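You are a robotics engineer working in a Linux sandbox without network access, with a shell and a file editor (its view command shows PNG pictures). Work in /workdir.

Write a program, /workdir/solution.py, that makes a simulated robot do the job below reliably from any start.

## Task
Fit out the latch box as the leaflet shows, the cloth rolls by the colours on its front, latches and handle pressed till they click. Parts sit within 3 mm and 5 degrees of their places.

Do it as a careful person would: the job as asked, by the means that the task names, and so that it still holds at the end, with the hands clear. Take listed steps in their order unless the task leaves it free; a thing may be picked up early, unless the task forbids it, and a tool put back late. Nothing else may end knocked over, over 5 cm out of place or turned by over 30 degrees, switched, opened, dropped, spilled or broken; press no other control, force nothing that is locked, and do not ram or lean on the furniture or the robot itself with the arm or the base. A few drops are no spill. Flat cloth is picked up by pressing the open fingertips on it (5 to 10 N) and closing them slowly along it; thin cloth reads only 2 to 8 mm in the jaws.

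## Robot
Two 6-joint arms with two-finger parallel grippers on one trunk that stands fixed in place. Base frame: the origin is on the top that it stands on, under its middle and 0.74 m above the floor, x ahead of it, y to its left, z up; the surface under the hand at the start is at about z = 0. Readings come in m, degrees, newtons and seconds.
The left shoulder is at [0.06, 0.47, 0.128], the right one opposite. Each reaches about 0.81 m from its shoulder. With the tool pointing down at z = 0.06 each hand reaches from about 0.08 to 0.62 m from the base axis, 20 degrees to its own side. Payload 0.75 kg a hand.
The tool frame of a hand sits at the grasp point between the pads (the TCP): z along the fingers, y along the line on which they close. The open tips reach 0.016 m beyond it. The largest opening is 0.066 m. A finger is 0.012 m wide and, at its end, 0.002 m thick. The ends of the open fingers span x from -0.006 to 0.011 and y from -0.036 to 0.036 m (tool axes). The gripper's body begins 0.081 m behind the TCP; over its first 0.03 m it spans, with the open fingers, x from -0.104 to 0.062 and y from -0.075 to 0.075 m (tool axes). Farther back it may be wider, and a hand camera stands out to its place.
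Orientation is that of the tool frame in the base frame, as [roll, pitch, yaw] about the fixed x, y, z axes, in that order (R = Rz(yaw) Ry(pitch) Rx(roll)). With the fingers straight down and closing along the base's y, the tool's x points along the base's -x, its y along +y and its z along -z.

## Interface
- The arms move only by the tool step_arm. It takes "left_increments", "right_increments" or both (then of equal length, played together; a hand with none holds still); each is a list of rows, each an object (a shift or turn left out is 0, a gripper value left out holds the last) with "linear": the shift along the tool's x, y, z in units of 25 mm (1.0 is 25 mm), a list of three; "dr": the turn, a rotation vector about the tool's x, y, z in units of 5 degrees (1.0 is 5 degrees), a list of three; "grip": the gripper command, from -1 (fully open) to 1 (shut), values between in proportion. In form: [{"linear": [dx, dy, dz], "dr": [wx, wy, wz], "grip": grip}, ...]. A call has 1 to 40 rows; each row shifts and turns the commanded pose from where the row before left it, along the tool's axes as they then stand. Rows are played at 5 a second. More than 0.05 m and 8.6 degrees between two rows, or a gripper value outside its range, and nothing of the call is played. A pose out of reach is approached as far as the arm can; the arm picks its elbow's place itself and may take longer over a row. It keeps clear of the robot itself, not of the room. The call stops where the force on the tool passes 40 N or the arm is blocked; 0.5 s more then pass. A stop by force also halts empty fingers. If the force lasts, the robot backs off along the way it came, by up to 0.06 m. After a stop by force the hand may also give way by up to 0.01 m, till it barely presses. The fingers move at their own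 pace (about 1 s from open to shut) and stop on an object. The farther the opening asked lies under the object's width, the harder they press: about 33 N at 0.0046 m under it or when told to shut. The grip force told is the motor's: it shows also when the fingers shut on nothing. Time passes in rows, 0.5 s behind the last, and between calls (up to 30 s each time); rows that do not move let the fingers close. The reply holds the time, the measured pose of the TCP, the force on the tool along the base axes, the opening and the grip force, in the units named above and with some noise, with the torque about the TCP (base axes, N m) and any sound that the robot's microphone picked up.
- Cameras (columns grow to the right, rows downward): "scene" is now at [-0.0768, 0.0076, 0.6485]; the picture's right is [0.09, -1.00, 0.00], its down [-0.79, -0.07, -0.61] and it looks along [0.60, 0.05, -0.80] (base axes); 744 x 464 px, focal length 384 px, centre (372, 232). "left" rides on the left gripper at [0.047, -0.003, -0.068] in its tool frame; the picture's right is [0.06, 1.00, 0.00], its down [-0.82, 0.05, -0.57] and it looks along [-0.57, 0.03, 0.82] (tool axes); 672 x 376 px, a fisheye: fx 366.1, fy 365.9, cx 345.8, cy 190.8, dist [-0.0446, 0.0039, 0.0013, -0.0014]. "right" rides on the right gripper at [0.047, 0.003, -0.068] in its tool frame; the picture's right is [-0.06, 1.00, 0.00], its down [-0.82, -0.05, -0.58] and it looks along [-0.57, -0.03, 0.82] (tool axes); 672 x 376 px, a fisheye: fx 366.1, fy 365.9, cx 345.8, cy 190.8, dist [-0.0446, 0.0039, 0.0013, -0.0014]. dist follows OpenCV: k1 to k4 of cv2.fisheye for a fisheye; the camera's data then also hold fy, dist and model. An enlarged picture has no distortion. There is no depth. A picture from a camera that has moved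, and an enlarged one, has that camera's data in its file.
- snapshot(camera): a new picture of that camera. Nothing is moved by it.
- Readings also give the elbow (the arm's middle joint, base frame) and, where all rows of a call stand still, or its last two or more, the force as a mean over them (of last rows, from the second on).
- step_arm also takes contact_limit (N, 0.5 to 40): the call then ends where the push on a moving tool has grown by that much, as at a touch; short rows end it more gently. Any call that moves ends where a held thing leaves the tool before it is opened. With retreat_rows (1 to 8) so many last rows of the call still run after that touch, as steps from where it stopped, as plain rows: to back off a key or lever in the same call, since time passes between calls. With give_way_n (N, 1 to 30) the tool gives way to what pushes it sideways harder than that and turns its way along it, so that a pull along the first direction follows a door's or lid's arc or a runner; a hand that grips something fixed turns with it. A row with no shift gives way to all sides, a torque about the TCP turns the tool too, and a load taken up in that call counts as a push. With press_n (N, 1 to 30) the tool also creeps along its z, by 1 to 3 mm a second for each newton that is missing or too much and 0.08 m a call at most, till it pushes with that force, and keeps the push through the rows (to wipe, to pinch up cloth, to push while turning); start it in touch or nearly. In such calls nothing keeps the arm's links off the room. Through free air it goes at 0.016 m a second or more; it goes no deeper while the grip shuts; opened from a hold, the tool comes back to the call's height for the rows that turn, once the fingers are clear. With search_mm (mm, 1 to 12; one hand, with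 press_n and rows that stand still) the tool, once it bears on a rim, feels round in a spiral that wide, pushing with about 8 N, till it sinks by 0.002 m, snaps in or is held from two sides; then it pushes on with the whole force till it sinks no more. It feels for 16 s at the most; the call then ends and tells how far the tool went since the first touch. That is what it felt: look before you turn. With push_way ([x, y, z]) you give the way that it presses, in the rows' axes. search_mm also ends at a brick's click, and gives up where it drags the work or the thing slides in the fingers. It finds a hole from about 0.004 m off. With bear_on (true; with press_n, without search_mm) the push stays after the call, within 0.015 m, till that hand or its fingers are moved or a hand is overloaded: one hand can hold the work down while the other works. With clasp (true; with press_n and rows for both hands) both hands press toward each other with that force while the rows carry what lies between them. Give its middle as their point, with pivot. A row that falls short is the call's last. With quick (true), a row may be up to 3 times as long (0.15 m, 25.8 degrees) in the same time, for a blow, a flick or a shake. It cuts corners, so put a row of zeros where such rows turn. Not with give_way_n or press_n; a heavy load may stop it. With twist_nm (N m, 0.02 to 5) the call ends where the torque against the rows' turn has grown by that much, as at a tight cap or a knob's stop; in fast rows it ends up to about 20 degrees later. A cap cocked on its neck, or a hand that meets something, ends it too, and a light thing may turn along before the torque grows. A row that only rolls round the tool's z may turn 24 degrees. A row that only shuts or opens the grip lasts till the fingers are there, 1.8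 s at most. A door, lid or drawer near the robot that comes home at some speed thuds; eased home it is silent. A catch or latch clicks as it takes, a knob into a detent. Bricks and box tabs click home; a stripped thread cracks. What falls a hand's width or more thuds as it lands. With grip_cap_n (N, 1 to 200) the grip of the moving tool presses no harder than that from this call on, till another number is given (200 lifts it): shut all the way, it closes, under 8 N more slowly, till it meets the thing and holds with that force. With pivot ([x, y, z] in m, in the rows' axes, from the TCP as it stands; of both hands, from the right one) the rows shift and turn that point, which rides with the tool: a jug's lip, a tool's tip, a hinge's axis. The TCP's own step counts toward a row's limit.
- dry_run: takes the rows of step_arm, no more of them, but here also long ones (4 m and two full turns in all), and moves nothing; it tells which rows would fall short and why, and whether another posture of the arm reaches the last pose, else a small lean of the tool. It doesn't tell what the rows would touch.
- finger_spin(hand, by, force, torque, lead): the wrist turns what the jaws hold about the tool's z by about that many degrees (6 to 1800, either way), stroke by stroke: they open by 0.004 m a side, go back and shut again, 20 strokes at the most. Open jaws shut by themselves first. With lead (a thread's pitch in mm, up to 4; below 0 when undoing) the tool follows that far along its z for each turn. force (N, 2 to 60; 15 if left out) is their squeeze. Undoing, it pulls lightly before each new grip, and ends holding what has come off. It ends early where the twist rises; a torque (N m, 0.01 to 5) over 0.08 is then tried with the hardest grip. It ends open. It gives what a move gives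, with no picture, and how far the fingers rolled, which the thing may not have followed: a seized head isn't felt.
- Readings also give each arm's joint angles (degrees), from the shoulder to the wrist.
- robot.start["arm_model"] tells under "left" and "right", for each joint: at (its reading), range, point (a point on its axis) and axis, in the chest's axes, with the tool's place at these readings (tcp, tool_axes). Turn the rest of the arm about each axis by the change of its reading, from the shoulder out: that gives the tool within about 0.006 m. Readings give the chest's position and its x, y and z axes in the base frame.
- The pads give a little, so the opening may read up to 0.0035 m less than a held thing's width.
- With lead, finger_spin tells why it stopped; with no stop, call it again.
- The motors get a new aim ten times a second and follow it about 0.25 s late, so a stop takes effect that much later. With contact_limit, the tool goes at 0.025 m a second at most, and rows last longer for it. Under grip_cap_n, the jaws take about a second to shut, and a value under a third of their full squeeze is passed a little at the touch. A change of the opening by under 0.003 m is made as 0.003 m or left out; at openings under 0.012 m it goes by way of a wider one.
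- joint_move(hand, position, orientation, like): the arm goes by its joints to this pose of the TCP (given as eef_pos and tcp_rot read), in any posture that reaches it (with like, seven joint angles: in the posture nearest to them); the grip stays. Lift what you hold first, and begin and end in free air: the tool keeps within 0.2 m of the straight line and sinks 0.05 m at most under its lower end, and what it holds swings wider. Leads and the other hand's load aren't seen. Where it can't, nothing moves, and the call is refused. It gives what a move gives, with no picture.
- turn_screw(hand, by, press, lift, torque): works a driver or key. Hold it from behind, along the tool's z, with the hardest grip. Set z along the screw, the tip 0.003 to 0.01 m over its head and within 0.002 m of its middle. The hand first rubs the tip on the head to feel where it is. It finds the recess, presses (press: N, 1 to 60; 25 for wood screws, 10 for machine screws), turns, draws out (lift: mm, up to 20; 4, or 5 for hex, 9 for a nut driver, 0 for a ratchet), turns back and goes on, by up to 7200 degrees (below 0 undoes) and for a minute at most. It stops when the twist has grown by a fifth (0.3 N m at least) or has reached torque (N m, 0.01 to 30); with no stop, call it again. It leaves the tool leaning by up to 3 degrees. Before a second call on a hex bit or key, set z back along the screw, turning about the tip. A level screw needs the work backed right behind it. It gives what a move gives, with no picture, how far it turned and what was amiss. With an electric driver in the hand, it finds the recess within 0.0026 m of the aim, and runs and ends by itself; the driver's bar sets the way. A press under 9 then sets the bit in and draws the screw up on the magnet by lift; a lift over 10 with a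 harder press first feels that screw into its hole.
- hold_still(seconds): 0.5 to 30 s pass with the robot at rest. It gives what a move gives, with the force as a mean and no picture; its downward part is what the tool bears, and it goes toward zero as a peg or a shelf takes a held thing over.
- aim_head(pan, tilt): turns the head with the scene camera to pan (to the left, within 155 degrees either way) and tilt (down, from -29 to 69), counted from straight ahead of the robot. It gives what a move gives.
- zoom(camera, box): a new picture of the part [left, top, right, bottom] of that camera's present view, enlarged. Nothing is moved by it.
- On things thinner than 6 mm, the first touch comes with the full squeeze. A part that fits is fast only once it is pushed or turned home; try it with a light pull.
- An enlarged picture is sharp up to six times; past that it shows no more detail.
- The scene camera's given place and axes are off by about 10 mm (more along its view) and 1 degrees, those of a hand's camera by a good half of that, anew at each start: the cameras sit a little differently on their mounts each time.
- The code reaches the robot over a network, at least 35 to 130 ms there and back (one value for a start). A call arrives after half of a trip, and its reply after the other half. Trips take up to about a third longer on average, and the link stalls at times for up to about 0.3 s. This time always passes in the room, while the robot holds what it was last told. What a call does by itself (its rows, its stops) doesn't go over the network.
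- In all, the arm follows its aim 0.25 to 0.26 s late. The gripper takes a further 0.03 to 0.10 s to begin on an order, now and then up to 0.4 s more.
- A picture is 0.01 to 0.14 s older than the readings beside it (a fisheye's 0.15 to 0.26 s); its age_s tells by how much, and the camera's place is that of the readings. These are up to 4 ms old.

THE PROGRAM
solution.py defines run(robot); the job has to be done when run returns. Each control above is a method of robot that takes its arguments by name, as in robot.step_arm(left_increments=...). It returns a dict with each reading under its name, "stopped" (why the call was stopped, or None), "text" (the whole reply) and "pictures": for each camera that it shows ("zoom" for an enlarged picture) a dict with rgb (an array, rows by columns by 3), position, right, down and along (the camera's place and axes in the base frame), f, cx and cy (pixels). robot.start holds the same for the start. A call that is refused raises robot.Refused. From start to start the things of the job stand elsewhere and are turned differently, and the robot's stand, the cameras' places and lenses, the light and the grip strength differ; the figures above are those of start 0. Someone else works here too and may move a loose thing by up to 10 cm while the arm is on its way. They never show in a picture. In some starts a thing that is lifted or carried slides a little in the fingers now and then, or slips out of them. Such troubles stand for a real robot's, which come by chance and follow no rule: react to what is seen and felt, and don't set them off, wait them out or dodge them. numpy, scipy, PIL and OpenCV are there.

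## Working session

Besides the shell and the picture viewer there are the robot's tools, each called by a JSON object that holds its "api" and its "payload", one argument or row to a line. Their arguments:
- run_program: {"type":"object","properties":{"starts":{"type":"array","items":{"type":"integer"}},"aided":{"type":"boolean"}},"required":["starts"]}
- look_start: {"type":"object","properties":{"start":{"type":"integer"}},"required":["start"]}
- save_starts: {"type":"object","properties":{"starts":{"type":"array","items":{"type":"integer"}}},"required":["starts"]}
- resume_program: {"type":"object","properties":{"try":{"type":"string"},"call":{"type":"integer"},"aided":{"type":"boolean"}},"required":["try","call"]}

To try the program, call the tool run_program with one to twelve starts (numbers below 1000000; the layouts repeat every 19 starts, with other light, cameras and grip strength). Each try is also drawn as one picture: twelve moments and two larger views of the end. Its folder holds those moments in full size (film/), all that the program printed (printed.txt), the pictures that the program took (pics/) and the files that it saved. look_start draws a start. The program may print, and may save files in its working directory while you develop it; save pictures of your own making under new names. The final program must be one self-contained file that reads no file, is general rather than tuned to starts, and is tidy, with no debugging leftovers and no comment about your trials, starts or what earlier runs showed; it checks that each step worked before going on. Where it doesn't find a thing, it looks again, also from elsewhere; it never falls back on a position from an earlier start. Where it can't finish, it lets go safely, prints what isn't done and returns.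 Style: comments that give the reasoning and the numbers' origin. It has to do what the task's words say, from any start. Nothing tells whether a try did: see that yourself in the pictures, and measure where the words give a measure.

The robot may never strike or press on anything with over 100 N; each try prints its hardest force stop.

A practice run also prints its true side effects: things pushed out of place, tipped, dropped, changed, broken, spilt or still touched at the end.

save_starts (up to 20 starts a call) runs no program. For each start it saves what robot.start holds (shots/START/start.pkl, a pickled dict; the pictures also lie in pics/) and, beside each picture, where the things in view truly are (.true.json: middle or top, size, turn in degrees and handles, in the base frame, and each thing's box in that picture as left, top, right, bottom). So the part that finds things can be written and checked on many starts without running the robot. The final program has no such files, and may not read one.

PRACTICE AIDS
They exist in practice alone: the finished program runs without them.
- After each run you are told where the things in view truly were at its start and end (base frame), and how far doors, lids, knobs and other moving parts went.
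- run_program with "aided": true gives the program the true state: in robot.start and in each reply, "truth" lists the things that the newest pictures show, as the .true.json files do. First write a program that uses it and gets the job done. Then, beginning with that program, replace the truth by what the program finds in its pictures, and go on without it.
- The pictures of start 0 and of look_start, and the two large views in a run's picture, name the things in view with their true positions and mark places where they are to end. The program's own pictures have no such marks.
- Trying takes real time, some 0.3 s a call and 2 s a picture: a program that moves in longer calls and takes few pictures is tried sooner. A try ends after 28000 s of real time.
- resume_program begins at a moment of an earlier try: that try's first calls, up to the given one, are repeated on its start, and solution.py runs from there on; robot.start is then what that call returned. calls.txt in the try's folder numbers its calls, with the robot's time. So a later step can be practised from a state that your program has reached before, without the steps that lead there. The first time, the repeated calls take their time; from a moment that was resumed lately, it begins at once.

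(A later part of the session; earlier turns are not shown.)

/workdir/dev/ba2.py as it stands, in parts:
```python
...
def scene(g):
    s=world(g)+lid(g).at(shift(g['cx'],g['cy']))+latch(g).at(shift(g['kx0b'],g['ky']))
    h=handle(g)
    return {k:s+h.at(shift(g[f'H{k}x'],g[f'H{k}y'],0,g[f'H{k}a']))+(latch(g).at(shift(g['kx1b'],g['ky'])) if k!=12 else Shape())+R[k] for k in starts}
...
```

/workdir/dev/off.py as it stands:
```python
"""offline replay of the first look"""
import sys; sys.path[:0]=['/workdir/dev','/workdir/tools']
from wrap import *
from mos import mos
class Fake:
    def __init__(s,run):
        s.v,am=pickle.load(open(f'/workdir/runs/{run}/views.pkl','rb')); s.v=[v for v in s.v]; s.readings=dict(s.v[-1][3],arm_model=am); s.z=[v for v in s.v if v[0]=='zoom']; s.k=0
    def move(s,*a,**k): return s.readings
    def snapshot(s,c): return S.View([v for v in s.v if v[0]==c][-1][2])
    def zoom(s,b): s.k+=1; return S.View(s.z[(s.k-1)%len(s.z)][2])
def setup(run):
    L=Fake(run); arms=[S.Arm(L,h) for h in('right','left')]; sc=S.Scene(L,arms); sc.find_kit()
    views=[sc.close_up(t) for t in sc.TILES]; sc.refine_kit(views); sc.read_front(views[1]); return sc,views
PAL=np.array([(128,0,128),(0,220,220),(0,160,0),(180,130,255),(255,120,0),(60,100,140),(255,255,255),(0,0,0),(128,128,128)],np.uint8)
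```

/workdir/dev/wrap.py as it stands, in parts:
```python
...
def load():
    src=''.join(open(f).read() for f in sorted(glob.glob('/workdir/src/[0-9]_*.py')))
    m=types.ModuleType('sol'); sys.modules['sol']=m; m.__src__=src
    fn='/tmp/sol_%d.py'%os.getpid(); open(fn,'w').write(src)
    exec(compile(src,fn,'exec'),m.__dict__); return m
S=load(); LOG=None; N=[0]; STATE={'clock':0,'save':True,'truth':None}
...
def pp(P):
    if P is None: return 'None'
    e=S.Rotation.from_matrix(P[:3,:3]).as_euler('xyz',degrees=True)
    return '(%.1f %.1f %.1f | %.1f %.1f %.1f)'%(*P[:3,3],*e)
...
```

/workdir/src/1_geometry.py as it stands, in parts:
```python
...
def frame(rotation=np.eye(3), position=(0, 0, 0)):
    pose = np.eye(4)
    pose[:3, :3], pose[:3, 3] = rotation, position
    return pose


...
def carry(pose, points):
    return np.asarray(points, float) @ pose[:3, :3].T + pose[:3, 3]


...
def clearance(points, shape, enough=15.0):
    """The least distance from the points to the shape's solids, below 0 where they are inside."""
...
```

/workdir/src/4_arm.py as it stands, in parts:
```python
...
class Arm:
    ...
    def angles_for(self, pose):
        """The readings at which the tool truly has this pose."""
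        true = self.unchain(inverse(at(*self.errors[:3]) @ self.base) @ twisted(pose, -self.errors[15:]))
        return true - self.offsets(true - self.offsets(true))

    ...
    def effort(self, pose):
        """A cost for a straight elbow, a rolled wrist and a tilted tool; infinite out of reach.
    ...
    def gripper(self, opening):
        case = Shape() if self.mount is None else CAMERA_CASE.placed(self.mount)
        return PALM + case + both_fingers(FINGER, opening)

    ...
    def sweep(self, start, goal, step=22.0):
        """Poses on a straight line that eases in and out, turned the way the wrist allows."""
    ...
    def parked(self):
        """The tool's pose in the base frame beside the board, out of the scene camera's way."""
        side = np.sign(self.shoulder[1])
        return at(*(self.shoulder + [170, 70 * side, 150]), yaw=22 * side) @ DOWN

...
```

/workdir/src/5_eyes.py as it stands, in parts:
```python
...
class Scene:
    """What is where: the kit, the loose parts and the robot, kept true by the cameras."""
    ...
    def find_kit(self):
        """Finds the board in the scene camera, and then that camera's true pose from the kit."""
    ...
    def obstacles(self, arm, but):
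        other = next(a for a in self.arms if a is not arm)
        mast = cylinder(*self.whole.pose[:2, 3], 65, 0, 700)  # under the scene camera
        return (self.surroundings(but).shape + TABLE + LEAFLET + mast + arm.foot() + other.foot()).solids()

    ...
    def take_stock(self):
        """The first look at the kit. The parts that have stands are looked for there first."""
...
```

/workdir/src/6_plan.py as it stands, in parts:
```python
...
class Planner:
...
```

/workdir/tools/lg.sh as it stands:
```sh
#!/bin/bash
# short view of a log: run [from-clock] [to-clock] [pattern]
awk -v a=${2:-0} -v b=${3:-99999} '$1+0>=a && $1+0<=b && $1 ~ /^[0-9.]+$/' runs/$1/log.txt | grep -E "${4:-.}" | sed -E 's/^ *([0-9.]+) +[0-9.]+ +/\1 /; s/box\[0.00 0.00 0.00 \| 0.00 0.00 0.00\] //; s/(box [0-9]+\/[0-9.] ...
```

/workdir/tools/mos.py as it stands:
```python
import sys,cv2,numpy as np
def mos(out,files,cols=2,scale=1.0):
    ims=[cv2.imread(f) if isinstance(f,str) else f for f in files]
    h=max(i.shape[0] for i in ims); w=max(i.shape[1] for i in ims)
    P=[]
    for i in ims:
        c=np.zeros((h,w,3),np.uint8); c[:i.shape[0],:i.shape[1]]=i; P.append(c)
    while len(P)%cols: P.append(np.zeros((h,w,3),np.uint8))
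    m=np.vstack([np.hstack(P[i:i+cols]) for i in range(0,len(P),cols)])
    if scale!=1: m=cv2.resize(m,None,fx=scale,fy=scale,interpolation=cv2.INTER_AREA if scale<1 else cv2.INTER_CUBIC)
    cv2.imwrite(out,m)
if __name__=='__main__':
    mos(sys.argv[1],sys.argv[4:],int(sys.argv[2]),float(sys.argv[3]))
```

View /tmp/m.jpg

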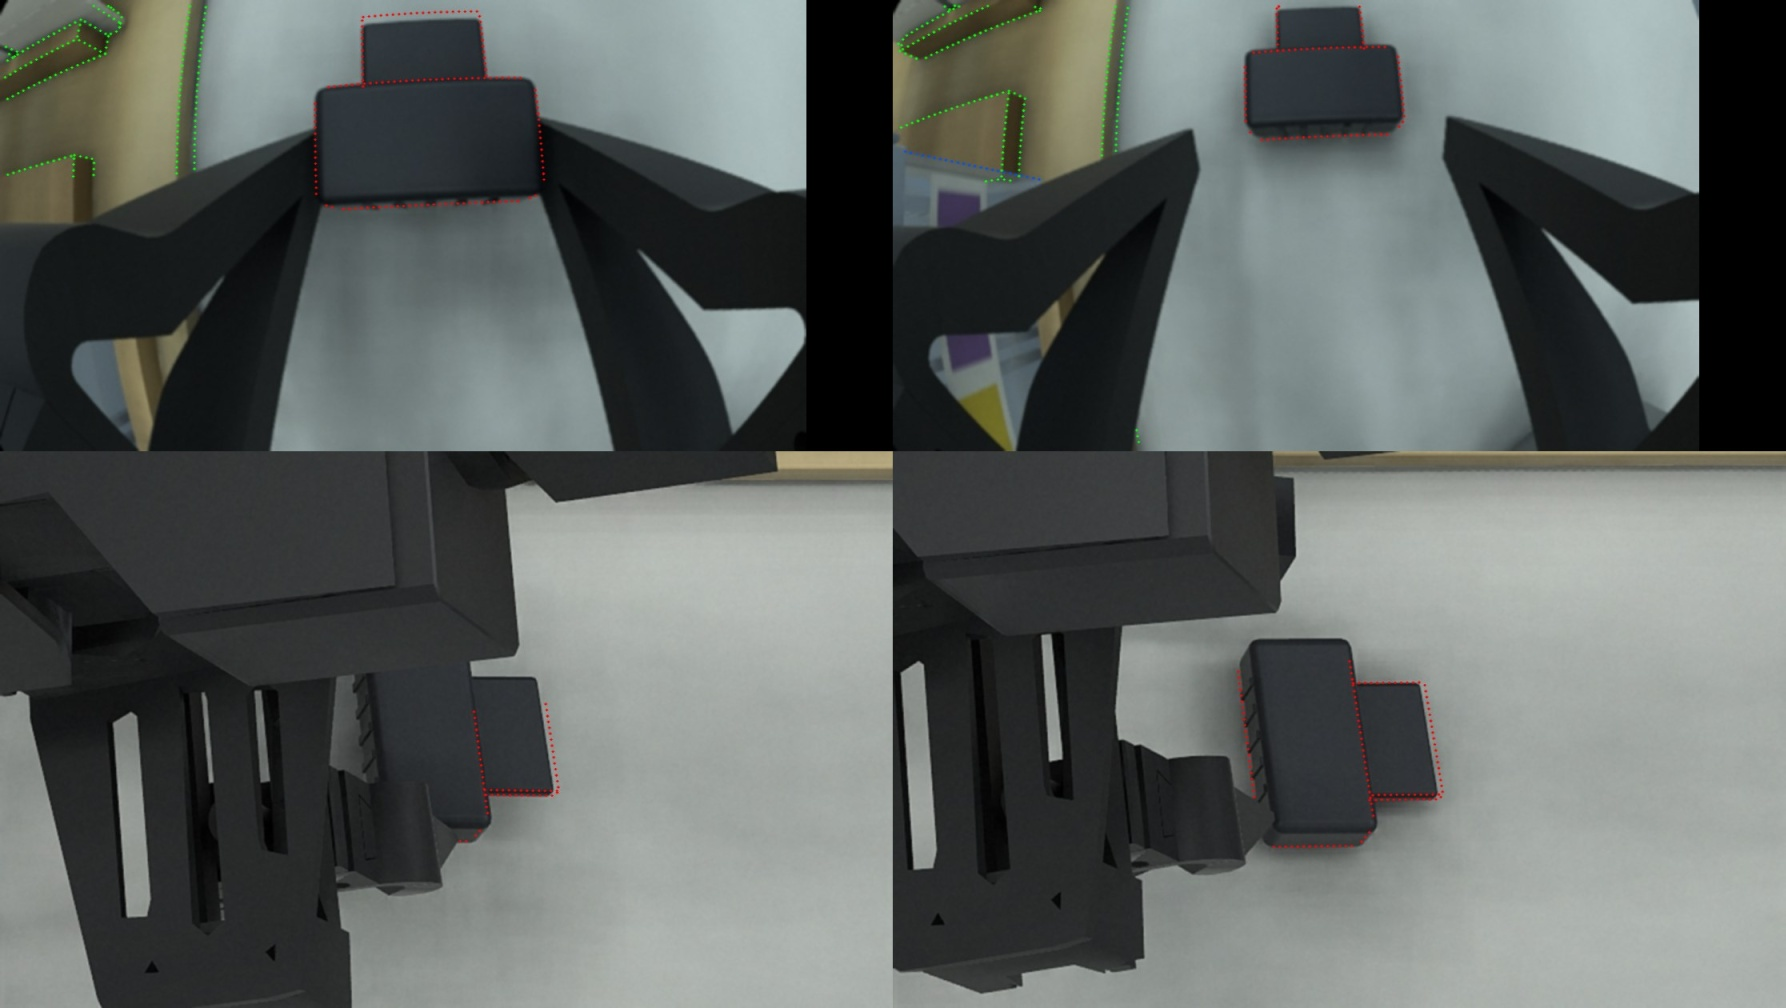

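```bash
cd /workdir && for s in 0 4 5 7; do echo "--- $s"; tools/lg.sh 016_start$s 120 9999 "look.*latch \(-?[0-9.]+ -?14[0-9]|heard|PRINT|press|=====" | cut -c1-150 | head -36; done
```

```text
--- 0
127.9 ===== latch (-20.2 -400.0 10.0 | 0 0 -0.0) -> (-0.5 -142.8 68.0 | 0.0 0.0 -0.0) 0.2s ('right', 'cost 0.9', 'via', '(-0.5 -142.8 68.0 | 0.0 0.0 -
151.7 look True  latch (0.6 -142.2 102.5 | 1.0 0.1 0.0) lid (-1.0 0.5 73.6 | 0.0 0.7 0.1) 
159.0 look True  latch (-0.7 -143.4 91.8 | -0.4 0 0.7) lid (-1.3 0.5 73.5 | 0.1 1.1 0.1) 
169.2 look True  latch (-0.1 -142.5 70.3 | -0.4 0.1 0.2) lid (-1.3 0.4 73.4 | 0.1 1.2 0.2) 
171.9 advance/fit/press r n=3 to (0 -142.8 112.3 | -179.8 11.1 -89.9) off [0.09 -0.30 0.09 | -0.10 0.01 0.00] F [-6. -6. -5.] load (0.0 -142.9 70.4 | 
173.7 advance/fit/press r n=3 to (0.1 -143.1 112.4 | -179.8 11.0 -89.9) off [-0.01 -0.20 -0.01 | -0.10 0.01 -0.10] F [-4. -4. -4.] load (0.0 -143.2 70
175.6 advance/fit/press r n=3 to (0.1 -143.3 112.4 | -179.8 10.9 -90.0) off [-0.10 -0.10 0.10 | -0.00 0.00 -0.10] F [-4. -3. -4.] load (-0.1 -143.3 70
177.4 advance/fit/press r n=3 to (0 -143.4 112.4 | -179.8 10.8 -90.1) off [-0.22 0.00 0.08 | -0.20 -0.08 0.09] F [-4. -5. -7.] load (-0.2 -143.4 70.5 
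179.2 advance/fit/press r n=3 to (-0.3 -143.4 112.5 | -179.7 10.6 -90.0) off [-0.22 0.00 -0.01 | -0.20 0.01 0.00] F [-5. -6. -6.] load (-0.5 -143.6 70
181.1 << step_arm None ['heard: snap']
181.1 advance/fit/press r n=3 to (-0.5 -143.4 112.5 | -179.7 10.4 -90.0) off [-0.31 -0.40 -1.23 | -0.30 0.12 0.02] F [-4. -6. -7.] load (-0.9 -144.2 6
181.1 look True  latch (-0.5 -143.9 69.2 | -1.2 0.0 -0.0) lid (-1.4 -0.1 73.4 | 0.1 1.4 0.1) 
185.3 look True  latch (-0.5 -144.0 69.1 | -1.0 0.0 -0.2) 
185.3 ===== latch (59.7 -400.0 10.0 | 0 0 -0.0) -> (-1.1 142.8 68.0 | 0.0 0.0 0.0) 7.3s ('right', 'cost 6.7', 'via', '(-145.0 -179.5 8.0 | -90.0 0.0 0
228.0 ===== latch (-143.2 -178.8 8.0 | -90.4 0.2 0.2) -> (-1.1 142.9 68.0 | 0.0 0.0 0.1) 4.4s ('left', 'cost 6.9', 'via', '(-1.1 142.9 68.0 | 0.0 0.0 
234.1 PRINT Setback: no clear way was found for the hand.
--- 4
141.5 ===== latch (-10.1 -347.7 18.0 | 90.0 0 -6.3) -> (-0.1 -143.0 68.0 | 0.0 0.0 -0.0) 5.3s ('right', 'cost 7.4', 'via', '(-0.1 -143.0 68.0 | 0.0 0.
164.8 PRINT Setback: the latch is not where it was.
173.9 ===== latch (-19.7 -388.3 18.0 | 90.0 0 166.1) -> (-0.1 -143.0 68.0 | 0.0 0.0 -0.0) 0.3s None
173.9 ===== latch (59.9 -400.0 10.0 | 0 0.0 0.1) -> (-0.1 -143.0 68.0 | 0.0 0.0 -0.0) 0.3s ('right', 'cost 0.9', 'via', '(-0.1 -143.0 68.0 | 0.0 0.0 -
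207.8 look True  latch (1.2 -142.9 103.9 | 0.3 -0.2 -0.4) lid (0.5 0.1 74.0 | 0.1 0.5 180.0) 
218.6 look True  latch (-0.1 -143.5 92.1 | 0 0.4 0.1) lid (0.7 0.1 74.0 | 0.0 0.8 179.9) 
236.5 PRINT Trying again: the latch does not go in.
240.0 look True  latch (1.2 -143.6 100.5 | 0.1 -0.1 -0.4) lid (1.0 0.7 73.9 | 0 1.1 179.8) 
242.7 look True  latch (0 -143.7 92.0 | 0.2 0.0 -0.2) lid (1.1 0.8 73.8 | 0 1.2 179.8) 
261.5 look True  latch (0.1 -142.6 71.0 | -0.2 -0.1 0.2) lid (1.1 0.4 73.8 | 0 1.0 179.8) 
263.9 advance/fit/press r n=3 to (-0.1 -142.1 112.6 | -179.6 9.6 -89.7) off [-0.09 0.00 0.10 | 0.01 -0.01 -0.10] F [4. 9. 2.] load (0.0 -142.6 71.1 | 
265.8 advance/fit/press r n=3 to (-0.2 -142.1 112.7 | -179.6 9.6 -89.8) off [-0.10 0.00 0.00 | 0.00 -0.00 0.00] F [-0. -0. -0.] load (-0.1 -142.5 71.1
267.6 advance/fit/press r n=3 to (-0.3 -142.1 112.7 | -179.6 9.6 -89.8) off [-0.03 -0.10 -0.02 | 0.10 0.01 0.01] F [ 0.  1. -2.] load (-0.1 -142.5 71.
269.4 << step_arm None ['heard: snap']
269.4 advance/fit/press r n=3 to (-0.3 -142.1 112.7 | -179.6 9.7 -89.8) off [-0.12 -0.38 -1.26 | 0.02 -0.10 -0.10] F [-2. -4. -6.] load (-0.2 -142.8 6
269.4 look True  latch (-0.2 -143.1 69.9 | -0.2 -0.3 0.0) lid (0.9 0.2 73.7 | 0.0 1.0 179.8) 
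273.6 look True  latch (-0.5 -143.4 69.8 | -0.2 -0.3 -0.4) 
273.6 ===== latch (-19.7 -388.3 18.0 | 90.0 0 166.1) -> (1.0 143.3 68.0 | 0.0 0.0 -0.2) 0.3s None
273.6 PRINT Setback: no part for the left latch is found or within reach.
494.6 PRINT Setback: no part for the left latch is found or within reach.
716.2 PRINT Setback: no part for the left latch is found or within reach.
949.0 PRINT Setback: no part for the left latch is found or within reach.
1170.8 PRINT Setback: no part for the left latch is found or within reach.
1403.6 PRINT Setback: no part for the left latch is found or within reach.
1631.4 PRINT Setback: no part for the left latch is found or within reach.
--- 5
140.9 ===== latch (-20.3 -400.0 10.0 | 0 0 -0.1) -> (0.7 -143.0 68.0 | 0.0 0.0 0.3) 0.2s ('right', 'cost 0.9', 'via', '(0.7 -143.0 68.0 | 0.0 0.0 0.3)
174.9 look True  latch (1.7 -145.0 100.6 | -0.3 0.0 0.2) lid (0.3 0.0 74.2 | 0 0.5 -179.7) 
177.6 look True  latch (0.8 -143.9 92.2 | -0.4 0 0.6) lid (0.2 0.0 74.0 | 0.0 0.8 -179.7) 
188.9 PRINT Trying again: the latch does not go in.
194.3 look True  latch (1.1 -142.7 101.4 | -0.1 0.1 0.2) lid (0.7 0.5 73.9 | 0.0 0.7 -179.7) 
198.4 look True  latch (1.0 -143.3 91.2 | 0.3 0.1 0.2) lid (0.5 0.5 73.8 | 0.1 0.9 -179.7) 
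216.5 look True  latch (1.5 -142.8 70.5 | -0.2 -0.1 0.4) lid (0.7 0.2 73.8 | 0 1.0 -179.7) 
218.9 advance/fit/press r n=3 to (1.6 -144.4 112.6 | 179.8 13.4 -89.2) off [0.01 0.09 0.09 | 0.00 0.10 0.02] F [-2. -3. -4.] load (1.4 -142.7 70.5 | -
220.9 advance/fit/press r n=3 to (1.6 -144.3 112.7 | 179.7 13.4 -89.2) off [-0.50 0.01 1.28 | -0.11 -0.00 0.39] F [-2. -4. -3.] load (0.9 -142.7 71.8 
222.7 advance/fit/press r n=3 to (1.0 -144.3 114.0 | 179.7 13.3 -88.8) off [-0.00 -0.70 -1.22 | -0.20 0.01 0.10] F [-2. -2. -6.] load (0.9 -143.5 70.6
224.5 advance/fit/press r n=3 to (1.0 -144.9 112.7 | 179.7 13.1 -88.7) off [0.00 -0.10 0.00 | -0.00 -0.00 -0.00] F [-2. -1. -3.] load (0.8 -143.6 70.6
226.3 advance/fit/press r n=3 to (1.0 -145.0 112.7 | 179.7 13.1 -88.7) off [0.00 -0.00 -0.00 | -0.00 -0.00 0.10] F [-4. -4. -4.] load (0.8 -143.6 70.6
228.1 advance/fit/press r n=3 to (1.0 -145.0 112.7 | 179.7 13.1 -88.6) off [0.31 -0.11 -0.10 | -0.00 -0.00 0.10] F [3. 4. 2.] load (1.1 -143.7 70.5 | 
228.1 look True  latch (1.4 -143.9 70.5 | -0.5 0.0 1.2) lid (0.7 -0.8 73.8 | 0 0.9 -179.7) 
232.1 look True  latch (1.4 -143.9 70.4 | -0.5 0.0 1.1) 
232.1 ===== latch (1.4 -143.9 70.4 | -0.5 0.0 1.1) -> (1.4 -143.8 68.0 | 0.0 0.0 0.3) 0.2s ('right', 'cost 0.9', 'via', '(1.4 -143.8 68.0 | 0.0 0.0 0.
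235.3 look True  latch (1.3 -143.9 70.4 | -0.5 0.0 1.0) 
239.7 look True  latch (1.3 -144.1 70.5 | -0.5 0 1.1) 
245.1 look True  latch (1.5 -143.6 70.3 | -0.6 0.0 1.0) lid (0.8 -0.7 73.8 | 0 1.0 -179.7) 
247.6 advance/fit/press r n=3 to (1.5 -143.2 113.4 | 179.8 11.6 -88.9) off [-0.20 -0.29 0.09 | -0.10 0.01 -0.00] F [-2. -2. -4.] load (1.3 -143.9 70.4
249.4 advance/fit/press r n=3 to (1.3 -143.5 113.5 | 179.8 11.5 -88.9) off [-0.20 0.09 -0.09 | 0.10 -0.01 0.10] F [-3. -4.  0.] load (1.0 -143.7 70.3 
251.2 advance/fit/press r n=3 to (1.1 -143.4 113.4 | 179.8 11.6 -88.8) off [0.00 -0.20 0.00 | -0.00 -0.00 0.00] F [ 0.  0. -1.] load (1.0 -143.9 70.3 
253.0 advance/fit/press r n=3 to (1.1 -143.6 113.4 | 179.8 11.6 -88.8) off [-0.11 -0.09 -0.00 | -0.09 0.01 -0.20] F [-2. -2.  1.] load (0.9 -144.0 70.
254.8 advance/fit/press r n=3 to (0.9 -143.6 113.4 | 179.8 11.5 -89.0) off [0.30 -0.30 0.11 | 0.00 -0.09 -0.12] F [3. 4. 3.] load (1.2 -144.3 70.4 | -
256.6 << step_arm None ['heard: snap']
256.6 advance/fit/press r n=3 to (1.2 -143.9 113.5 | 179.8 11.5 -89.1) off [-0.11 0.21 -1.11 | -0.09 0.01 -0.10] F [ 3.  4. -2.] load (1.0 -144.1 69.3
256.6 look True  latch (1.1 -144.1 69.3 | -0.8 -0.1 0.7) lid (0.8 -0.7 73.7 | 0 1.0 -179.7) 
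260.8 look True  latch (1.0 -144.1 69.2 | -0.7 -0.1 0.7) 
260.8 ===== latch (59.9 -400.0 10.0 | 0 0 -0.2) -> (0.2 142.4 68.0 | 0.0 0.0 0.2) 7.4s ('right', 'cost 6.8', 'via', '(-145.0 -179.5 8.0 | -90.0 0.0 0.
307.0 ===== latch (-142.4 -180.0 9.5 | -90.7 0.2 -0.4) -> (0.2 142.4 68.0 | 0.0 0.0 0.2) 2.8s ('left', 'cost 5.5', 'via', '(0.2 142.4 68.0 | 0.0 0.0 0
311.5 PRINT Setback: no clear way was found for the hand.
--- 7
125.5 ===== latch (-20.3 -400.0 10.0 | 0 0.0 -0.1) -> (-1.2 -143.1 68.0 | 0.0 0.0 -0.0) 0.3s ('right', 'cost 1.0', 'via', '(-1.2 -143.1 68.0 | 0.0 0.0
148.2 look True  latch (-1.6 -142.4 101.9 | 0.3 -0.1 -0.2) lid (-1.5 0.3 73.8 | 0.1 1.2 0.0) 
150.4 look True  latch (-1.2 -143.4 91.2 | -0.5 -0.1 -0.3) lid (-1.4 0.3 73.8 | 0.1 1.6 0.1) 
168.2 look True  latch (-0.7 -143.0 70.7 | -0.5 0.0 0.0) lid (-1.4 0.0 73.6 | 0.1 1.5 0.1) 
170.8 advance/fit/press r n=3 to (-0.7 -142.7 112.9 | 179.9 10.0 -89.9) off [-0.00 0.01 0.01 | 0.01 -0.10 -0.02] F [-1. -2. -2.] load (-0.6 -143.0 70.
172.5 advance/fit/press r n=3 to (-0.7 -142.7 112.9 | -180.0 10.0 -89.9) off [-0.10 -0.20 -0.00 | -0.10 -0.00 -0.00] F [-2. -2. -4.] load (-0.7 -143.3
174.3 advance/fit/press r n=3 to (-0.8 -142.9 112.9 | -180.0 9.9 -89.9) off [-0.30 0.00 -0.00 | -0.10 -0.00 -0.00] F [-2. -4. -4.] load (-1.0 -143.3 7
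176.1 advance/fit/press r n=3 to (-1.1 -142.9 112.9 | -180.0 9.8 -89.9) off [-0.01 -0.19 -0.09 | 0.01 -0.20 -0.03] F [0. 4. 1.] load (-0.9 -143.5 70.6
177.9 << step_arm None ['heard: snap']
177.9 advance/fit/press r n=3 to (-1.1 -143.0 112.8 | -179.8 9.8 -89.9) off [-0.00 -0.40 -1.01 | -0.10 -0.00 -0.10] F [-0. -0. -6.] load (-0.9 -143.9 
177.9 look True  latch (-0.8 -144.0 69.5 | -1.0 -0.2 -0.0) lid (-1.5 -0.5 73.7 | 0.2 1.5 0.1) 
182.5 look True  latch (-0.8 -144.2 69.4 | -0.9 -0.2 -0.3) 
182.5 ===== latch (59.8 -400.0 10.0 | 0 0 -0.2) -> (-1.1 142.5 68.0 | 0.0 0.0 -0.0) 7.1s ('right', 'cost 6.8', 'via', '(-145.0 -179.5 8.0 | -90.0 0.0 
223.6 ===== latch (-146.5 -179.3 4.2 | -88.6 -0.3 0.1) -> (-1.1 142.5 68.0 | 0.0 0.0 -0.0) 5.3s ('right', 'cost 2.5', 'via', '(-145.0 -179.5 8.0 | -90
249.5 ===== latch (-146.0 -181.3 9.1 | -93.5 0.1 -1.3) -> (-1.1 142.5 68.0 | 0.0 0.0 0.0) 5.6s ('left', 'cost 7.6', 'via', '(-1.1 142.5 68.0 | 0.0 0.0
301.0 look True  latch (-3.3 143.4 96.8 | -1.8 0.3 0.6) lid (-1.2 -0.8 73.5 | 0 1.5 -0.1) 
303.3 look True  latch (-1.4 142.4 90.3 | -0.1 0.4 -0.0) lid (-1.2 -1.0 73.4 | 0 1.6 -0.2) 
319.1 look True  latch (-0.6 142.1 69.4 | -0.3 0.2 0.4) lid (-1.7 -1.0 73.3 | -0.1 1.5 -0.2) 
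319.1 look True  latch (-0.5 142.0 69.5 | -0.4 0.1 0.4) lid (-1.8 -1.1 73.2 | -0.2 1.5 -0.2) 
323.6 look True  latch (-0.9 141.9 69.7 | -0.4 0.1 0.5) 
323.6 ===== latch (-0.9 141.9 69.7 | -0.4 0.1 0.5) -> (-1.1 142.1 68.0 | 0.0 0.0 -0.1) 0.3s ('left', 'cost 0.7', 'via', '(-1.1 142.1 68.0 | 0.0 0.0 17
334.8 look True  latch (-0.9 141.7 69.9 | 0.4 -0.1 -179.4) 
339.1 look True  latch (-0.8 141.6 70.0 | 0.3 -0.1 -179.6) 
344.4 look True  latch (-0.8 142.2 70.2 | 0.1 0 -179.5) lid (-1.7 -1.0 73.2 | -0.2 1.4 -0.3) 
346.9 advance/fit/press l n=3 to (-0.7 142.5 112.6 | -180.0 12.2 90.6) off [0.21 0.23 -0.13 | -0.01 -0.11 -0.07] F [-0.  1.  0.] load (-0.5 142.4 70.1
348.6 advance/fit/press l n=3 to (-0.5 142.7 112.5 | 179.9 12.2 90.5) off [0.05 0.03 0.04 | 0.09 -0.10 -0.09] F [-2.  2. -0.] load (-0.4 142.4 70.1 | 
350.4 advance/fit/press l n=3 to (-0.5 142.7 112.5 | 179.8 12.1 90.4) off [-0.04 0.13 -0.05 | 0.08 -0.11 -0.19] F [-1.  1.  0.] load (-0.4 142.6 70.1 
352.2 advance/fit/press l n=3 to (-0.5 142.8 112.4 | 179.7 12.0 90.2) off [-0.15 0.13 0.04 | 0.09 -0.11 -0.19] F [-1.  2.  1.] load (-0.4 142.8 70.1 |
354.1 advance/fit/press l n=3 to (-0.7 142.9 112.5 | 179.6 12.0 90.0) off [-0.27 0.08 -0.01 | 0.11 -0.18 0.03] F [ 1. -5.  2.] load (-0.6 142.9 70.1 |
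355.9 << step_arm None ['heard: snap']
355.9 advance/fit/press l n=3 to (-1.0 142.9 112.5 | 179.4 11.8 89.9) off [-0.35 0.21 -1.02 | 0.03 0.31 0.26] F [ 2. -3. -0.] load (-1.2 143.1 69.1 | 
355.9 look True  latch (-0.8 143.1 69.1 | -0.2 0.4 -179.7) lid (-1.5 -0.5 73.5 | -0.2 1.4 -0.1) 
360.2 look True  latch (-0.7 143.0 69.1 | -0.2 0.4 -179.6) 
360.2 ===== handle (131.2 -357.8 17.7 | -1.0 90.0 -20.6) -> (-0.7 -0.3 111.0 | 0.0 0.0 -0.1) 10.7s ('right', 'cost 14.1', 'via', '(-0.7 -0.3 111.0 | 0
```

```bash
cd /workdir && W=230 tools/lg.sh 016_start4 207 262 "put|look|PRINT" | sed -E 's/to \([^)]*\)//' ; echo; W=230 tools/lg.sh 016_start5 174 217 "put|look|PRINT" | sed -E 's/to \([^)]*\)//' | grep -v "^[0-9.]* fit"
```

```text
207.8 move/put/travel r n=22  off [0.31 -0.73 2.38 | 0.07 -0.21 -0.31] F [3. 8. 2.] load (-0.2 -142.7 103.6 | 0.3 -0.1 -0.2)
207.8 fit 029 look 0.4s cam[1.28 -0.43 0.24 | -0.13 -0.02 -0.01] box 1263/0.58 board 631/0.61 latch 132/0.65[1.33 -0.26 0.30 | -0.01 -0.03 -0.19] lid 1150/0.54[0.52 0.02 0.06 | -0.07 -0.69 0.01]
207.8 look True  latch (1.2 -142.9 103.9 | 0.3 -0.2 -0.4) lid (0.5 0.1 74.0 | 0.1 0.5 180.0) 
218.6 fit 030 look 0.4s cam[0.53 -0.48 0.15 | -0.04 -0.03 0.03] box 1344/0.60 board 730/0.68 roll 29/0.55 latch 120/0.70[0.50 -0.50 0.16 | 0.07 0.04 0.04] lid 1044/0.63[0.22 0.04 -0.06 | 0.08 -0.31 -0.05]
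218.6 look True  latch (-0.1 -143.5 92.1 | 0 0.4 0.1) lid (0.7 0.1 74.0 | 0.0 0.8 179.9) 
233.3 move/put/nudge r n=5  off [0.25 -0.10 -0.46 | -0.21 0.02 0.05] F [ 1.  2. -0.] load (-0.4 -143.4 80.3 | -1.3 1.1 -0.4)
235.1 move/put/glide r n=3  off [-0.22 -0.49 8.04 | 0.61 -0.39 0.21] F [ 4.  2. 12.] load (-0.1 -143.0 79.1 | 0.6 -0.4 0.2)
236.5 move/put/glide r n=1  off [-0.30 -0.43 -0.62 | -0.00 -0.04 -0.28] F [ 1.  2. -1.] load (-0.4 -143.4 84.4 | 0.6 -0.4 -0.1)
236.5 PRINT Trying again: the latch does not go in.
240.0 move/put/travel r n=4  off [0.62 -0.64 -0.07 | -0.05 0.07 -0.20] F [2. 2. 0.] load (0.4 -143.6 100.7 | 0 0.1 -0.2)
240.0 fit 031 look 0.4s cam[0.66 -0.38 -0.00 | -0.09 -0.10 -0.00] box 1259/0.56 board 595/0.58 latch 158/0.72[0.79 0.03 -0.19 | 0.13 -0.15 -0.20] lid 1139/0.67[0.22 0.54 -0.06 | 0.01 -0.27 -0.12]
240.0 look True  latch (1.2 -143.6 100.5 | 0.1 -0.1 -0.4) lid (1.0 0.7 73.9 | 0 1.1 179.8) 
242.7 fit 032 look 0.2s cam[-0.30 -0.58 -0.12 | -0.08 0.12 0.06] box 1321/0.58 board 722/0.63 long 20/0.55 roll 32/0.56 latch 121/0.86[-0.38 -0.56 -0.04 | 0.26 0.13 0.10] lid 1044/0.69[0.11 0.18 -0.09 | 0.03 -0.10 -0.03]
242.7 look True  latch (0 -143.7 92.0 | 0.2 0.0 -0.2) lid (1.1 0.8 73.8 | 0 1.2 179.8) 
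257.6 move/put/nudge r n=6  off [-0.11 0.20 4.31 | 0.60 -0.36 0.02] F [ 1. -0.  6.] load (-0.1 -142.5 85.2 | -0.7 0.2 0.1)
259.6 move/put/glide r n=4  off [-0.19 1.27 0.20 | 0.10 -0.10 0.19] F [4. 7. 1.] load (-0.2 -141.5 71.2 | 0.1 -0.1 0.2)
261.5 move/put/nudge r n=3  off [-0.40 0.95 2.74 | 0.50 -0.17 0.21] F [-4. -4. -1.] load (-0.3 -141.5 70.8 | 0.2 -0.1 0.3)
261.5 fit 033 look 0.2s cam[0.51 -0.46 -0.06 | -0.07 -0.01 -0.04] box 1334/0.62 board 753/0.66 roll 1/0.00 roll 12/0.58 latch 93/0.83[0.44 -1.05 0.17 | -0.37 0.02 -0.06] lid 1163/0.67[0.03 -0.40 -0.06 | -0.02 0.15 0.03]
261.5 look True  latch (0.1 -142.6 71.0 | -0.2 -0.1 0.2) lid (1.1 0.4 73.8 | 0 1.0 179.8) 

174.9 move/put/travel r n=22  off [0.19 -1.47 -0.46 | -0.13 0.21 -0.22] F [ 1.  2. -1.] load (0.4 -144.3 100.5 | 0 0.3 0.2)
174.9 look True  latch (1.7 -145.0 100.6 | -0.3 0.0 0.2) lid (0.3 0.0 74.2 | 0 0.5 -179.7) 
177.6 look True  latch (0.8 -143.9 92.2 | -0.4 0 0.6) lid (0.2 0.0 74.0 | 0.0 0.8 -179.7) 
185.5 move/put/nudge r n=6  off [1.07 2.00 4.24 | 0.60 -0.18 0.13] F [ 7. 11.  8.] load (1.9 -140.5 85.0 | -0.3 0.3 0.3)
187.5 move/put/glide r n=4  off [1.12 2.83 13.52 | 1.77 -0.53 -0.21] F [-1. -3. 10.] load (2.2 -138.8 84.6 | 1.8 -0.5 0.1)
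188.9 move/put/glide r n=1  off [0.71 0.20 1.43 | 0.19 -0.11 0.16] F [-4. -6. -4.] load (2.9 -138.4 92.0 | 2.0 -0.6 0.2)
188.9 PRINT Trying again: the latch does not go in.
194.3 move/put/travel r n=13  off [0.05 0.88 0.19 | 0.06 0.17 -0.03] F [ 0.  2. -1.] load (0.6 -142.0 101.0 | 0.1 0.2 0.2)
194.3 look True  latch (1.1 -142.7 101.4 | -0.1 0.1 0.2) lid (0.7 0.5 73.9 | 0.0 0.7 -179.7) 
198.4 look True  latch (1.0 -143.3 91.2 | 0.3 0.1 0.2) lid (0.5 0.5 73.8 | 0.1 0.9 -179.7) 
212.7 move/put/nudge r n=6  off [0.07 0.02 -0.40 | -0.07 -0.02 0.04] F [ 2.  1. -0.] load (0.4 -143.0 80.4 | -1.1 1.1 0.6)
214.5 move/put/glide r n=3  off [0.34 1.02 1.27 | 0.03 -0.24 0.19] F [6. 9. 4.] load (1.2 -141.9 72.3 | 0.0 -0.2 0.5)
216.5 move/put/nudge r n=4  off [0.08 0.37 2.50 | 0.42 -0.11 0.08] F [-2. -1. -0.] load (1.0 -142.3 70.5 | 0 0 0.5)
216.5 look True  latch (1.5 -142.8 70.5 | -0.2 -0.1 0.4) lid (0.7 0.2 73.8 | 0 1.0 -179.7) 
```

```bash
cd /workdir && W=230 tools/lg.sh 016_start5 177 186  | grep -v "^[0-9.]* fit"; echo;  W=230 tools/lg.sh 016_start4 218 236  | grep -v "^[0-9.]* fit"; python - <<'E'
import pickle,numpy as np
np.set_printoptions(precision=2,suppress=True,linewidth=200)
R=pickle.load(open('/workdir/runs/016_start4/rec.pkl','rb'))
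for r in R:
    if 218<r['t0']<234:
        print(r['by'],'want',np.degrees(r['path'][-1]-r['start']),'got',np.degrees(r['end']-r['start']),'ang',np.degrees(r['end']).round())
E
```

```text
177.6 settle/settle/glide r n=2 to (0.8 -144.5 134.2 | 179.6 11.8 -89.5) off [-0.01 -0.57 0.34 | 0.01 -0.02 0.21] F [-2. -4. -3.] load (0.6 -143.5 92.1 | 0.0 0 0.5)
177.6 look True  latch (0.8 -143.9 92.2 | -0.4 0 0.6) lid (0.2 0.0 74.0 | 0.0 0.8 -179.7) 
177.6 slid? 166/0.83 [-0.03 -0.57 -0.17 | -1.49 -0.04 -0.06]
179.7 settle/settle/glide r n=1 to (0.8 -145.0 132.3 | 179.6 13.6 -89.5) off [0.58 1.67 -0.91 | -0.06 -0.15 -0.07] F [ 2.  4. -2.] load (1.3 -141.3 88.9 | 0 -0.1 0.2)
181.5 settle/settle/nudge r n=3 to (0.7 -145.1 132.3 | 179.8 13.6 -89.6) off [0.14 0.64 0.39 | 0.06 0.02 0.05] F [ 3.  4. -0.] load (0.8 -142.3 90.2 | 0.1 -0.1 0.2)
183.1 settle/settle/nudge r n=2 to (0.8 -145.1 132.3 | 179.7 13.6 -89.6) off [-0.24 0.07 -0.32 | 0.07 -0.04 0.04] F [ 0.  1. -1.] load (0.5 -142.9 89.5 | 0.1 -0.1 0.2)
185.5 move/put/nudge r n=6 to (1.2 -144.4 123.3 | 179.2 12.7 -89.7) off [1.07 2.00 4.24 | 0.60 -0.18 0.13] F [ 7. 11.  8.] load (1.9 -140.5 85.0 | -0.3 0.3 0.3)

218.6 settle/settle/nudge r n=2 to (0.0 -142.6 133.4 | 179.9 9.2 -90.3) off [-0.50 -0.08 0.14 | 0.04 -0.02 0.07] F [-5. -7. -4.] load (-0.6 -143.0 91.9 | -0.1 0.4 0.0)
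218.6 look True  latch (-0.1 -143.5 92.1 | 0 0.4 0.1) lid (0.7 0.1 74.0 | 0.0 0.8 179.9) 
218.6 slid? 118/0.88 [0.13 -3.07 -0.79 | -7.43 0.11 -0.04]
221.3 settle/settle/glide r n=3 to (-0.7 -144.9 132.3 | -179.5 16.7 -90.1) off [-0.32 -0.08 -0.70 | 0.11 0.10 0.21] F [-1. -1. -2.] load (-0.7 -142.8 89.1 | 0.1 0.1 0.2)
222.9 settle/settle/nudge r n=2 to (-0.4 -145.2 132.3 | -179.6 16.9 -90.0) off [0.78 -0.77 -0.44 | -0.08 0.13 -0.29] F [-0.  1. -2.] load (0.6 -143.8 89.3 | 0.1 0.2 -0.2)
224.5 settle/settle/nudge r n=2 to (-0.4 -145.2 132.3 | -179.7 16.9 -90.2) off [0.52 -0.15 0.64 | -0.07 0.02 -0.14] F [4. 7. 3.] load (0.4 -143.2 90.4 | 0.1 0.2 -0.2)
226.2 settle/settle/nudge r n=2 to (-0.3 -145.1 132.3 | -179.8 16.8 -90.3) off [-0.97 -0.47 0.05 | -0.22 0.15 -0.02] F [-2. -4. -5.] load (-1.2 -143.6 89.8 | -0.1 0.4 -0.2)
227.8 settle/settle/nudge r n=2 to (-0.2 -145.0 132.3 | -179.9 16.6 -90.4) off [-0.59 -0.89 -0.34 | -0.13 0.11 -0.08] F [-5. -7. -5.] load (-0.8 -144.0 89.4 | -0.2 0.5 -0.3)
229.4 settle/settle/nudge r n=2 to (-0.2 -145.0 132.3 | -180.0 16.5 -90.6) off [-0.11 0.60 -0.40 | 0.01 0.14 0.06] F [-0. -1. -1.] load (-0.3 -142.4 89.4 | -0.1 0.6 -0.3)
231.0 settle/settle/nudge r n=2 to (-0.1 -145.0 132.3 | 179.9 16.6 -90.6) off [-1.01 -0.88 -1.46 | -0.21 0.11 -0.00] F [-1. -1. -2.] load (-1.2 -144.0 88.3 | -0.3 0.7 -0.4)
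233.3 move/put/nudge r n=5 to (-0.2 -144.5 123.3 | 179.4 15.6 -90.8) off [0.25 -0.10 -0.46 | -0.21 0.02 0.05] F [ 1.  2. -0.] load (-0.4 -143.4 80.3 | -1.3 1.1 -0.4)
235.1 move/put/glide r n=3 to (-0.5 -145.1 113.5 | -179.5 16.7 -90.1) off [-0.22 -0.49 8.04 | 0.61 -0.39 0.21] F [ 4.  2. 12.] load (-0.1 -143.0 79.1 | 0.6 -0.4 0.2)
glide/settle want [-1.35 -4.29  7.54  3.92 -9.96 -3.49] got [ -1.41  -4.3    7.71   4.17 -10.13  -3.88] ang [ 62.  21.  86.  13.  56. -32.]
settle/settle want [-0.08 -0.09 -0.01  0.    0.    0.  ] got [-0.23 -0.08  0.05  0.04  0.04  0.14] ang [ 62.  21.  86.  13.  56. -31.]
settle/settle want [ 0.12  0.01 -0.09  0.    0.    0.  ] got [ 0.07  0.02 -0.25 -0.06  0.21  0.14] ang [ 62.  21.  86.  13.  57. -31.]
settle/settle want [ 0.06  0.08 -0.01  0.    0.    0.  ] got [ 0.15  0.07 -0.05 -0.02  0.3   0.16] ang [ 62.  21.  86.  13.  57. -31.]
settle/settle want [-0.09  0.15 -0.2   0.    0.    0.  ] got [-0.08  0.07 -0.03  0.01  0.08  0.11] ang [ 62.  21.  86.  13.  57. -31.]
settle/settle want [-0.02  0.12 -0.22  0.    0.    0.  ] got [-0.04  0.27 -0.35  0.16  0.05 -0.12] ang [ 62.  21.  85.  14.  57. -31.]
settle/settle want [-0.06 -0.13  0.1   0.    0.    0.  ] got [ 0.01 -0.14  0.36 -0.02 -0.02  0.08] ang [ 62.  21.  86.  13.  57. -31.]
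put/move want [-0.03  1.19 -0.32  0.    0.    0.  ] got [-0.03  1.33 -0.46 -0.09  0.2   0.  ] ang [ 62.  23.  85.  13.  57. -31.]
glide/put want [ 0.16 -0.4   2.72  0.01 -3.9  -0.76] got [ 0.17 -1.37  2.58 -0.06 -3.49 -0.89] ang [ 62.  21.  88.  13.  54. -32.]
```

```bash
cd /workdir && tools/lg.sh 016_start7 360 9999 | cut -c1-220 | head -40; ls runs/016_start7/f0[56]*.jpg | tail -4
```

```text
360.2 fit/let_go/glide l n=6 to (-0.6 151.6 150.5 | 179.3 11.6 90.1) off [1.17 0.95 0.16 | 0.20 -0.12 0.27] F [ 3. -6.  2.] 
360.2 fit 051 look 0.5s cam[0.25 0.36 0.17 | 0.04 0.02 -0.01] box 1627/0.55 board 551/0.46 short 37/0.46 short 16/0.56 short 32/0.31 latch 140/0.99[0.10 -0.02 0.00 | -0.05 0.02 0.13]
360.2 look True  latch (-0.7 143.0 69.1 | -0.2 0.4 -179.6) 
360.2 ===== handle (131.2 -357.8 17.7 | -1.0 90.0 -20.6) -> (-0.7 -0.3 111.0 | 0.0 0.0 -0.1) 10.7s ('right', 'cost 14.1', 'via', '(-0.7 -0.3 111.0 | 0.0 0.0 -0.1)', 'tilt 12 90', 'bend 108 92')
380.7 grasp/travel/park l n=33 to (-14.8 545.9 278.0 | -179.9 0 -157.2) off [-0.50 0.35 -2.77 | -0.30 0.48 -0.09] F [-2.  0. -5.] 
389.0 move/grasp/travel r n=35 to (166.8 -384.0 67.1 | 180.0 -12.0 70.4) off [-1.15 1.27 -0.91 | 0.06 0.21 0.28] F [-7. -1. -4.] 
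389.0 fit 052 look 0.5s cam[0.77 2.01 -0.13 | -0.06 -0.32 -0.08] box 93/0.26 board 877/0.93 handle 312/0.73[-0.31 0.24 0.13 | -0.04 -0.19 0.03]
389.0 look True  handle (130.9 -357.5 17.8 | 7.6 89.8 -12.0) 
391.4 grasp/settle/glide r n=3 to (167.5 -380.5 49.8 | 179.8 -12.0 70.5) off [1.12 0.45 -0.78 | -0.16 -0.26 0.02] F [-2. -0. -3.] 
393.2 move/grasp/glide r n=3 to (169.1 -376.2 28.3 | 179.8 -12.0 70.5) off [-1.07 0.01 0.03 | -0.00 0.18 -0.05] F [-3.  1. -3.] 
393.2 fit 053 look 0.3s cam[0.65 0.85 -0.08 | -0.08 0.07 0.05] board 209/0.65 handle 184/0.70[-0.09 -0.17 0.07 | -0.01 -0.14 0.07]
393.2 look True  handle (130.8 -357.7 17.9 | 10.4 89.6 -9.1) 
395.2 grasp/settle/nudge r n=2 to (169.2 -376.1 28.5 | -180.0 -11.9 70.3) off [0.02 0.27 0.30 | 0.06 -0.08 -0.10] F [ 6. -1.  1.] 
398.2 fit/move/glide r n=4 to (169.1 -376.3 56.7 | 179.9 -11.9 70.3) off [-0.53 0.02 -0.46 | 0.02 -0.24 -0.19] F [ 5. -0.  1.] load (130.2 -358.0 45.4 | 19.0 89.4 -0.7)
417.4 move/put/travel r n=60 to (-11.8 -5.7 180.4 | 90.2 -0.3 101.7) off [-1.35 0.03 -0.78 | 0.36 0.21 -0.20] F [-0. -1.  1.] load (-2.8 -1.2 137.3 | 0.4 0.3 -0.3)
417.4 fit 054 look 0.4s cam[-0.43 3.24 2.06 | 0.16 -0.27 0.26] box 482/0.43 board 253/0.30 handle 396/0.66[-0.25 3.99 1.92 | -0.18 -0.25 -0.17] lid 681/0.53[0.15 -0.06 0.08 | -0.24 -0.28 0.10]
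417.4 Traceback (most recent call last):
runs/016_start7/f051.jpg
runs/016_start7/f052.jpg
runs/016_start7/f053.jpg
runs/016_start7/f054.jpg
```

View /workdir/runs/016_start0/f027.jpg

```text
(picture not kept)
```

```bash
cd /workdir && cat > /tmp/t6.py <<'E'
import sys; sys.path.insert(0,'/workdir/dev')
from off import *
at=S.at
L=Fake(sys.argv[1]); arms=[S.Arm(L,h) for h in('right','left')]; sc=S.Scene(L,arms); sc.find_kit(); sc.take_stock(); pl=S.Planner(sc)
for a in arms: a.mount=S.frame(np.array([[0,-.82,-.57],[1,0,0],[0,-.57,.82]]),(47,0,-68))
arm=arms[0]
start=at(-142.7,-117.2,48.5,-89.4,-35.8,179.4); goal=arm.base@arm.parked()
print(pp(arm.base),np.degrees(arm.angles_for(start)),arm.effort(start),np.degrees(arm.angles_for(goal)))
obs=sc.obstacles(arm,None); skin=arm.gripper(54).skin
for dz in (0,25,50,100,150,230,280):
    P=at(z=dz)@start; print(dz,np.degrees(arm.angles_for(P)).round(),arm.effort(P),S.clearance(S.carry(P,skin),obs))
for P in arm.sweep(at(z=230)@start,goal): print(pp(P),np.degrees(arm.angles_for(P)).round(),'%.1f'%arm.effort(P),'%.1f'%S.clearance(S.carry(P,skin),obs))
E
python /tmp/t6.py 008_start7
```

```text
(-237.2 3.4 0.0 | 0.0 0.0 0.8) [85.66 41.84 77.18 -1.86 96.74 -3.62] 1.1102730290754543 [-22.38 -20.92  98.6    0.   102.32  -0.38]
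0 [86. 42. 77. -2. 97. -4.] 1.1102730290754543 15.0
25 [ 86.  40.  76.  -2. 100.  -4.] 1.110337418169824 15.0
50 [ 86.  38.  74.  -2. 104.  -4.] 1.1104131119838314 15.0
100 [ 86.  35.  69.  -2. 112.  -4.] 1.110609196289108 15.0
150 [ 86.  33.  61.  -2. 121.  -5.] inf 15.0
230 [ 86.  34.  44.  -3. 137.  -5.] inf 15.0
280 [ 86.  39.  26.  -4. 151.  -7.] inf 15.0
(-140.7 -123.0 278.5 | 179.5 -35.3 -91.0) [ 85.  33.  47.  -2. 136.  -4.] inf 15.0
(-138.5 -129.4 278.5 | 179.5 -34.8 -92.7) [ 84.  31.  49.  -1. 135.  -3.] inf 15.0
(-136.0 -136.7 278.5 | 179.6 -34.1 -94.7) [ 83.  29.  52.  -0. 133.  -1.] inf 15.0
(-133.0 -145.5 278.5 | 179.6 -33.4 -97.0) [ 82.  26.  55.   0. 132.   0.] inf 15.0
(-129.4 -156.1 278.5 | 179.7 -32.5 -99.9) [ 81.  24.  59.   1. 130.   2.] inf 15.0
(-125.1 -168.7 278.5 | 179.8 -31.4 -103.3) [ 79.  20.  63.   2. 128.   4.] inf 15.0
(-120.0 -183.6 278.4 | 179.9 -30.1 -107.3) [ 77.  17.  68.   3. 126.   6.] inf 15.0
(-114.1 -200.7 278.4 | -180.0 -28.6 -111.9) [ 75.  13.  72.   4. 124.   9.] inf 15.0
(-107.5 -219.9 278.4 | -179.9 -27.0 -117.0) [ 72.   8.  77.   5. 121.  11.] inf 15.0
(-100.3 -241.1 278.4 | -179.8 -25.2 -122.7) [ 68.   4.  81.   5. 120.  13.] 0.6 15.0
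(-92.5 -264.0 278.4 | -179.7 -23.2 -128.8) [ 64.  -1.  86.   5. 118.  15.] 0.5 15.0
(-84.2 -288.0 278.3 | -179.6 -21.1 -135.3) [ 58.  -6.  90.   5. 117.  16.] 0.4 15.0
(-75.7 -312.8 278.3 | -179.6 -19.0 -141.9) [ 52. -10.  93.   5. 116.  16.] 0.3 15.0
(-67.1 -337.9 278.3 | -179.5 -16.8 -148.6) [ 46. -14.  96.   4. 115.  16.] 0.3 15.0
(-58.6 -362.8 278.3 | -179.5 -14.7 -155.3) [ 38. -18.  98.   3. 114.  15.] 0.2 15.0
(-50.4 -386.8 278.2 | -179.5 -12.6 -161.8) [ 30. -21.  99.   2. 114.  13.] 0.1 15.0
(-42.6 -409.6 278.2 | -179.5 -10.7 -167.9) [ 21. -22. 100.   1. 113.  10.] 0.1 15.0
(-35.3 -430.8 278.2 | -179.6 -8.8 -173.6) [ 13. -23. 101.   1. 112.   7.] 0.1 15.0
(-28.7 -450.1 278.2 | -179.6 -7.2 -178.8) [  5. -24. 101.   0. 110.   5.] 0.0 15.0
(-22.9 -467.2 278.2 | -179.7 -5.7 176.6) [ -1. -24. 101.  -0. 109.   3.] 0.0 15.0
(-17.8 -482.0 278.1 | -179.7 -4.4 172.6) [ -7. -24. 100.  -0. 108.   1.] 0.0 15.0
(-13.4 -494.7 278.1 | -179.8 -3.3 169.2) [-11. -23. 100.  -0. 106.   1.] 0.0 15.0
(-9.8 -505.3 278.1 | -179.8 -2.4 166.4) [-14. -23. 100.  -0. 105.  -0.] 0.0 15.0
(-6.8 -514.1 278.1 | -179.9 -1.7 164.0) [-17. -22.  99.  -0. 104.  -0.] 0.0 15.0
(-4.3 -521.4 278.1 | -179.9 -1.0 162.0) [-19. -22.  99.  -0. 104.  -0.] 0.0 15.0
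(-2.1 -527.7 278.1 | -180.0 -0.5 160.3) [-21. -21.  99.  -0. 103.  -0.] 0.0 15.0
(-0.1 -533.6 278.1 | 180.0 0.0 158.8) [-22. -21.  99.   0. 102.  -0.] 0.0 15.0
```

```bash
cd /workdir && grep -n "survey picture" runs/016_start4/log.txt | head -4; grep -A22 "survey$" runs/016_start4/log.txt | grep -E "latch|survey" | head -12; python - <<'E'
import cv2,sys,glob
sys.path.insert(0,'tools')
from mos import mos
ims=[]
for s in (4,6,12,7):
    f=glob.glob(f'shots/{s}/pics/*scene.png')[0]; im=cv2.imread(f); ims.append(cv2.resize(im[190:400,480:744],None,fx=2.5,fy=2.5,interpolation=cv2.INTER_CUBIC))
mos('/tmp/m.jpg',ims,2,1)
E
```

```text
27:  11.7   9.8 survey picture 7
132: 173.9  34.1 survey picture 26
224: 284.6  54.6 survey picture 37
246: 303.8  60.6 survey picture 39
  11.7   9.8 survey
  11.7   9.8      latch 7 (-10.1 -347.7 18.0 | 90.0 -0.0 -6.3) 29 0.66
  11.7   9.8      latch 7 (59.8 -400.0 10.0 | -0.0 -0.0 -0.2) 30 1.00
  11.7   9.8 survey picture 7
 173.9  34.0 survey
 173.9  34.1      latch 7 (-19.7 -388.3 18.0 | 90.0 -0.0 166.1) 118 0.44
 173.9  34.1      latch 7 (59.9 -400.0 10.0 | -0.0 0.0 0.1) 83 1.00
 173.9  34.1 survey picture 26
 173.9  34.4 ===== latch (-19.7 -388.3 18.0 | 90.0 -0.0 166.1) -> (-0.1 -143.0 68.0 | 0.0 0.0 -0.0) 0.3s None
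 173.9  34.7 ===== latch (59.9 -400.0 10.0 | -0.0 0.0 0.1) -> (-0.1 -143.0 68.0 | 0.0 0.0 -0.0) 0.3s ('right', 'cost 0.9', 'via', '(-0.1 -143.0 68.0 | 0.0 0.0 -0.0)', 'tilt 12 12', 'bend 122 83')
 284.6  54.5 survey
 284.6  54.5      latch 7 None 83 0.06
```

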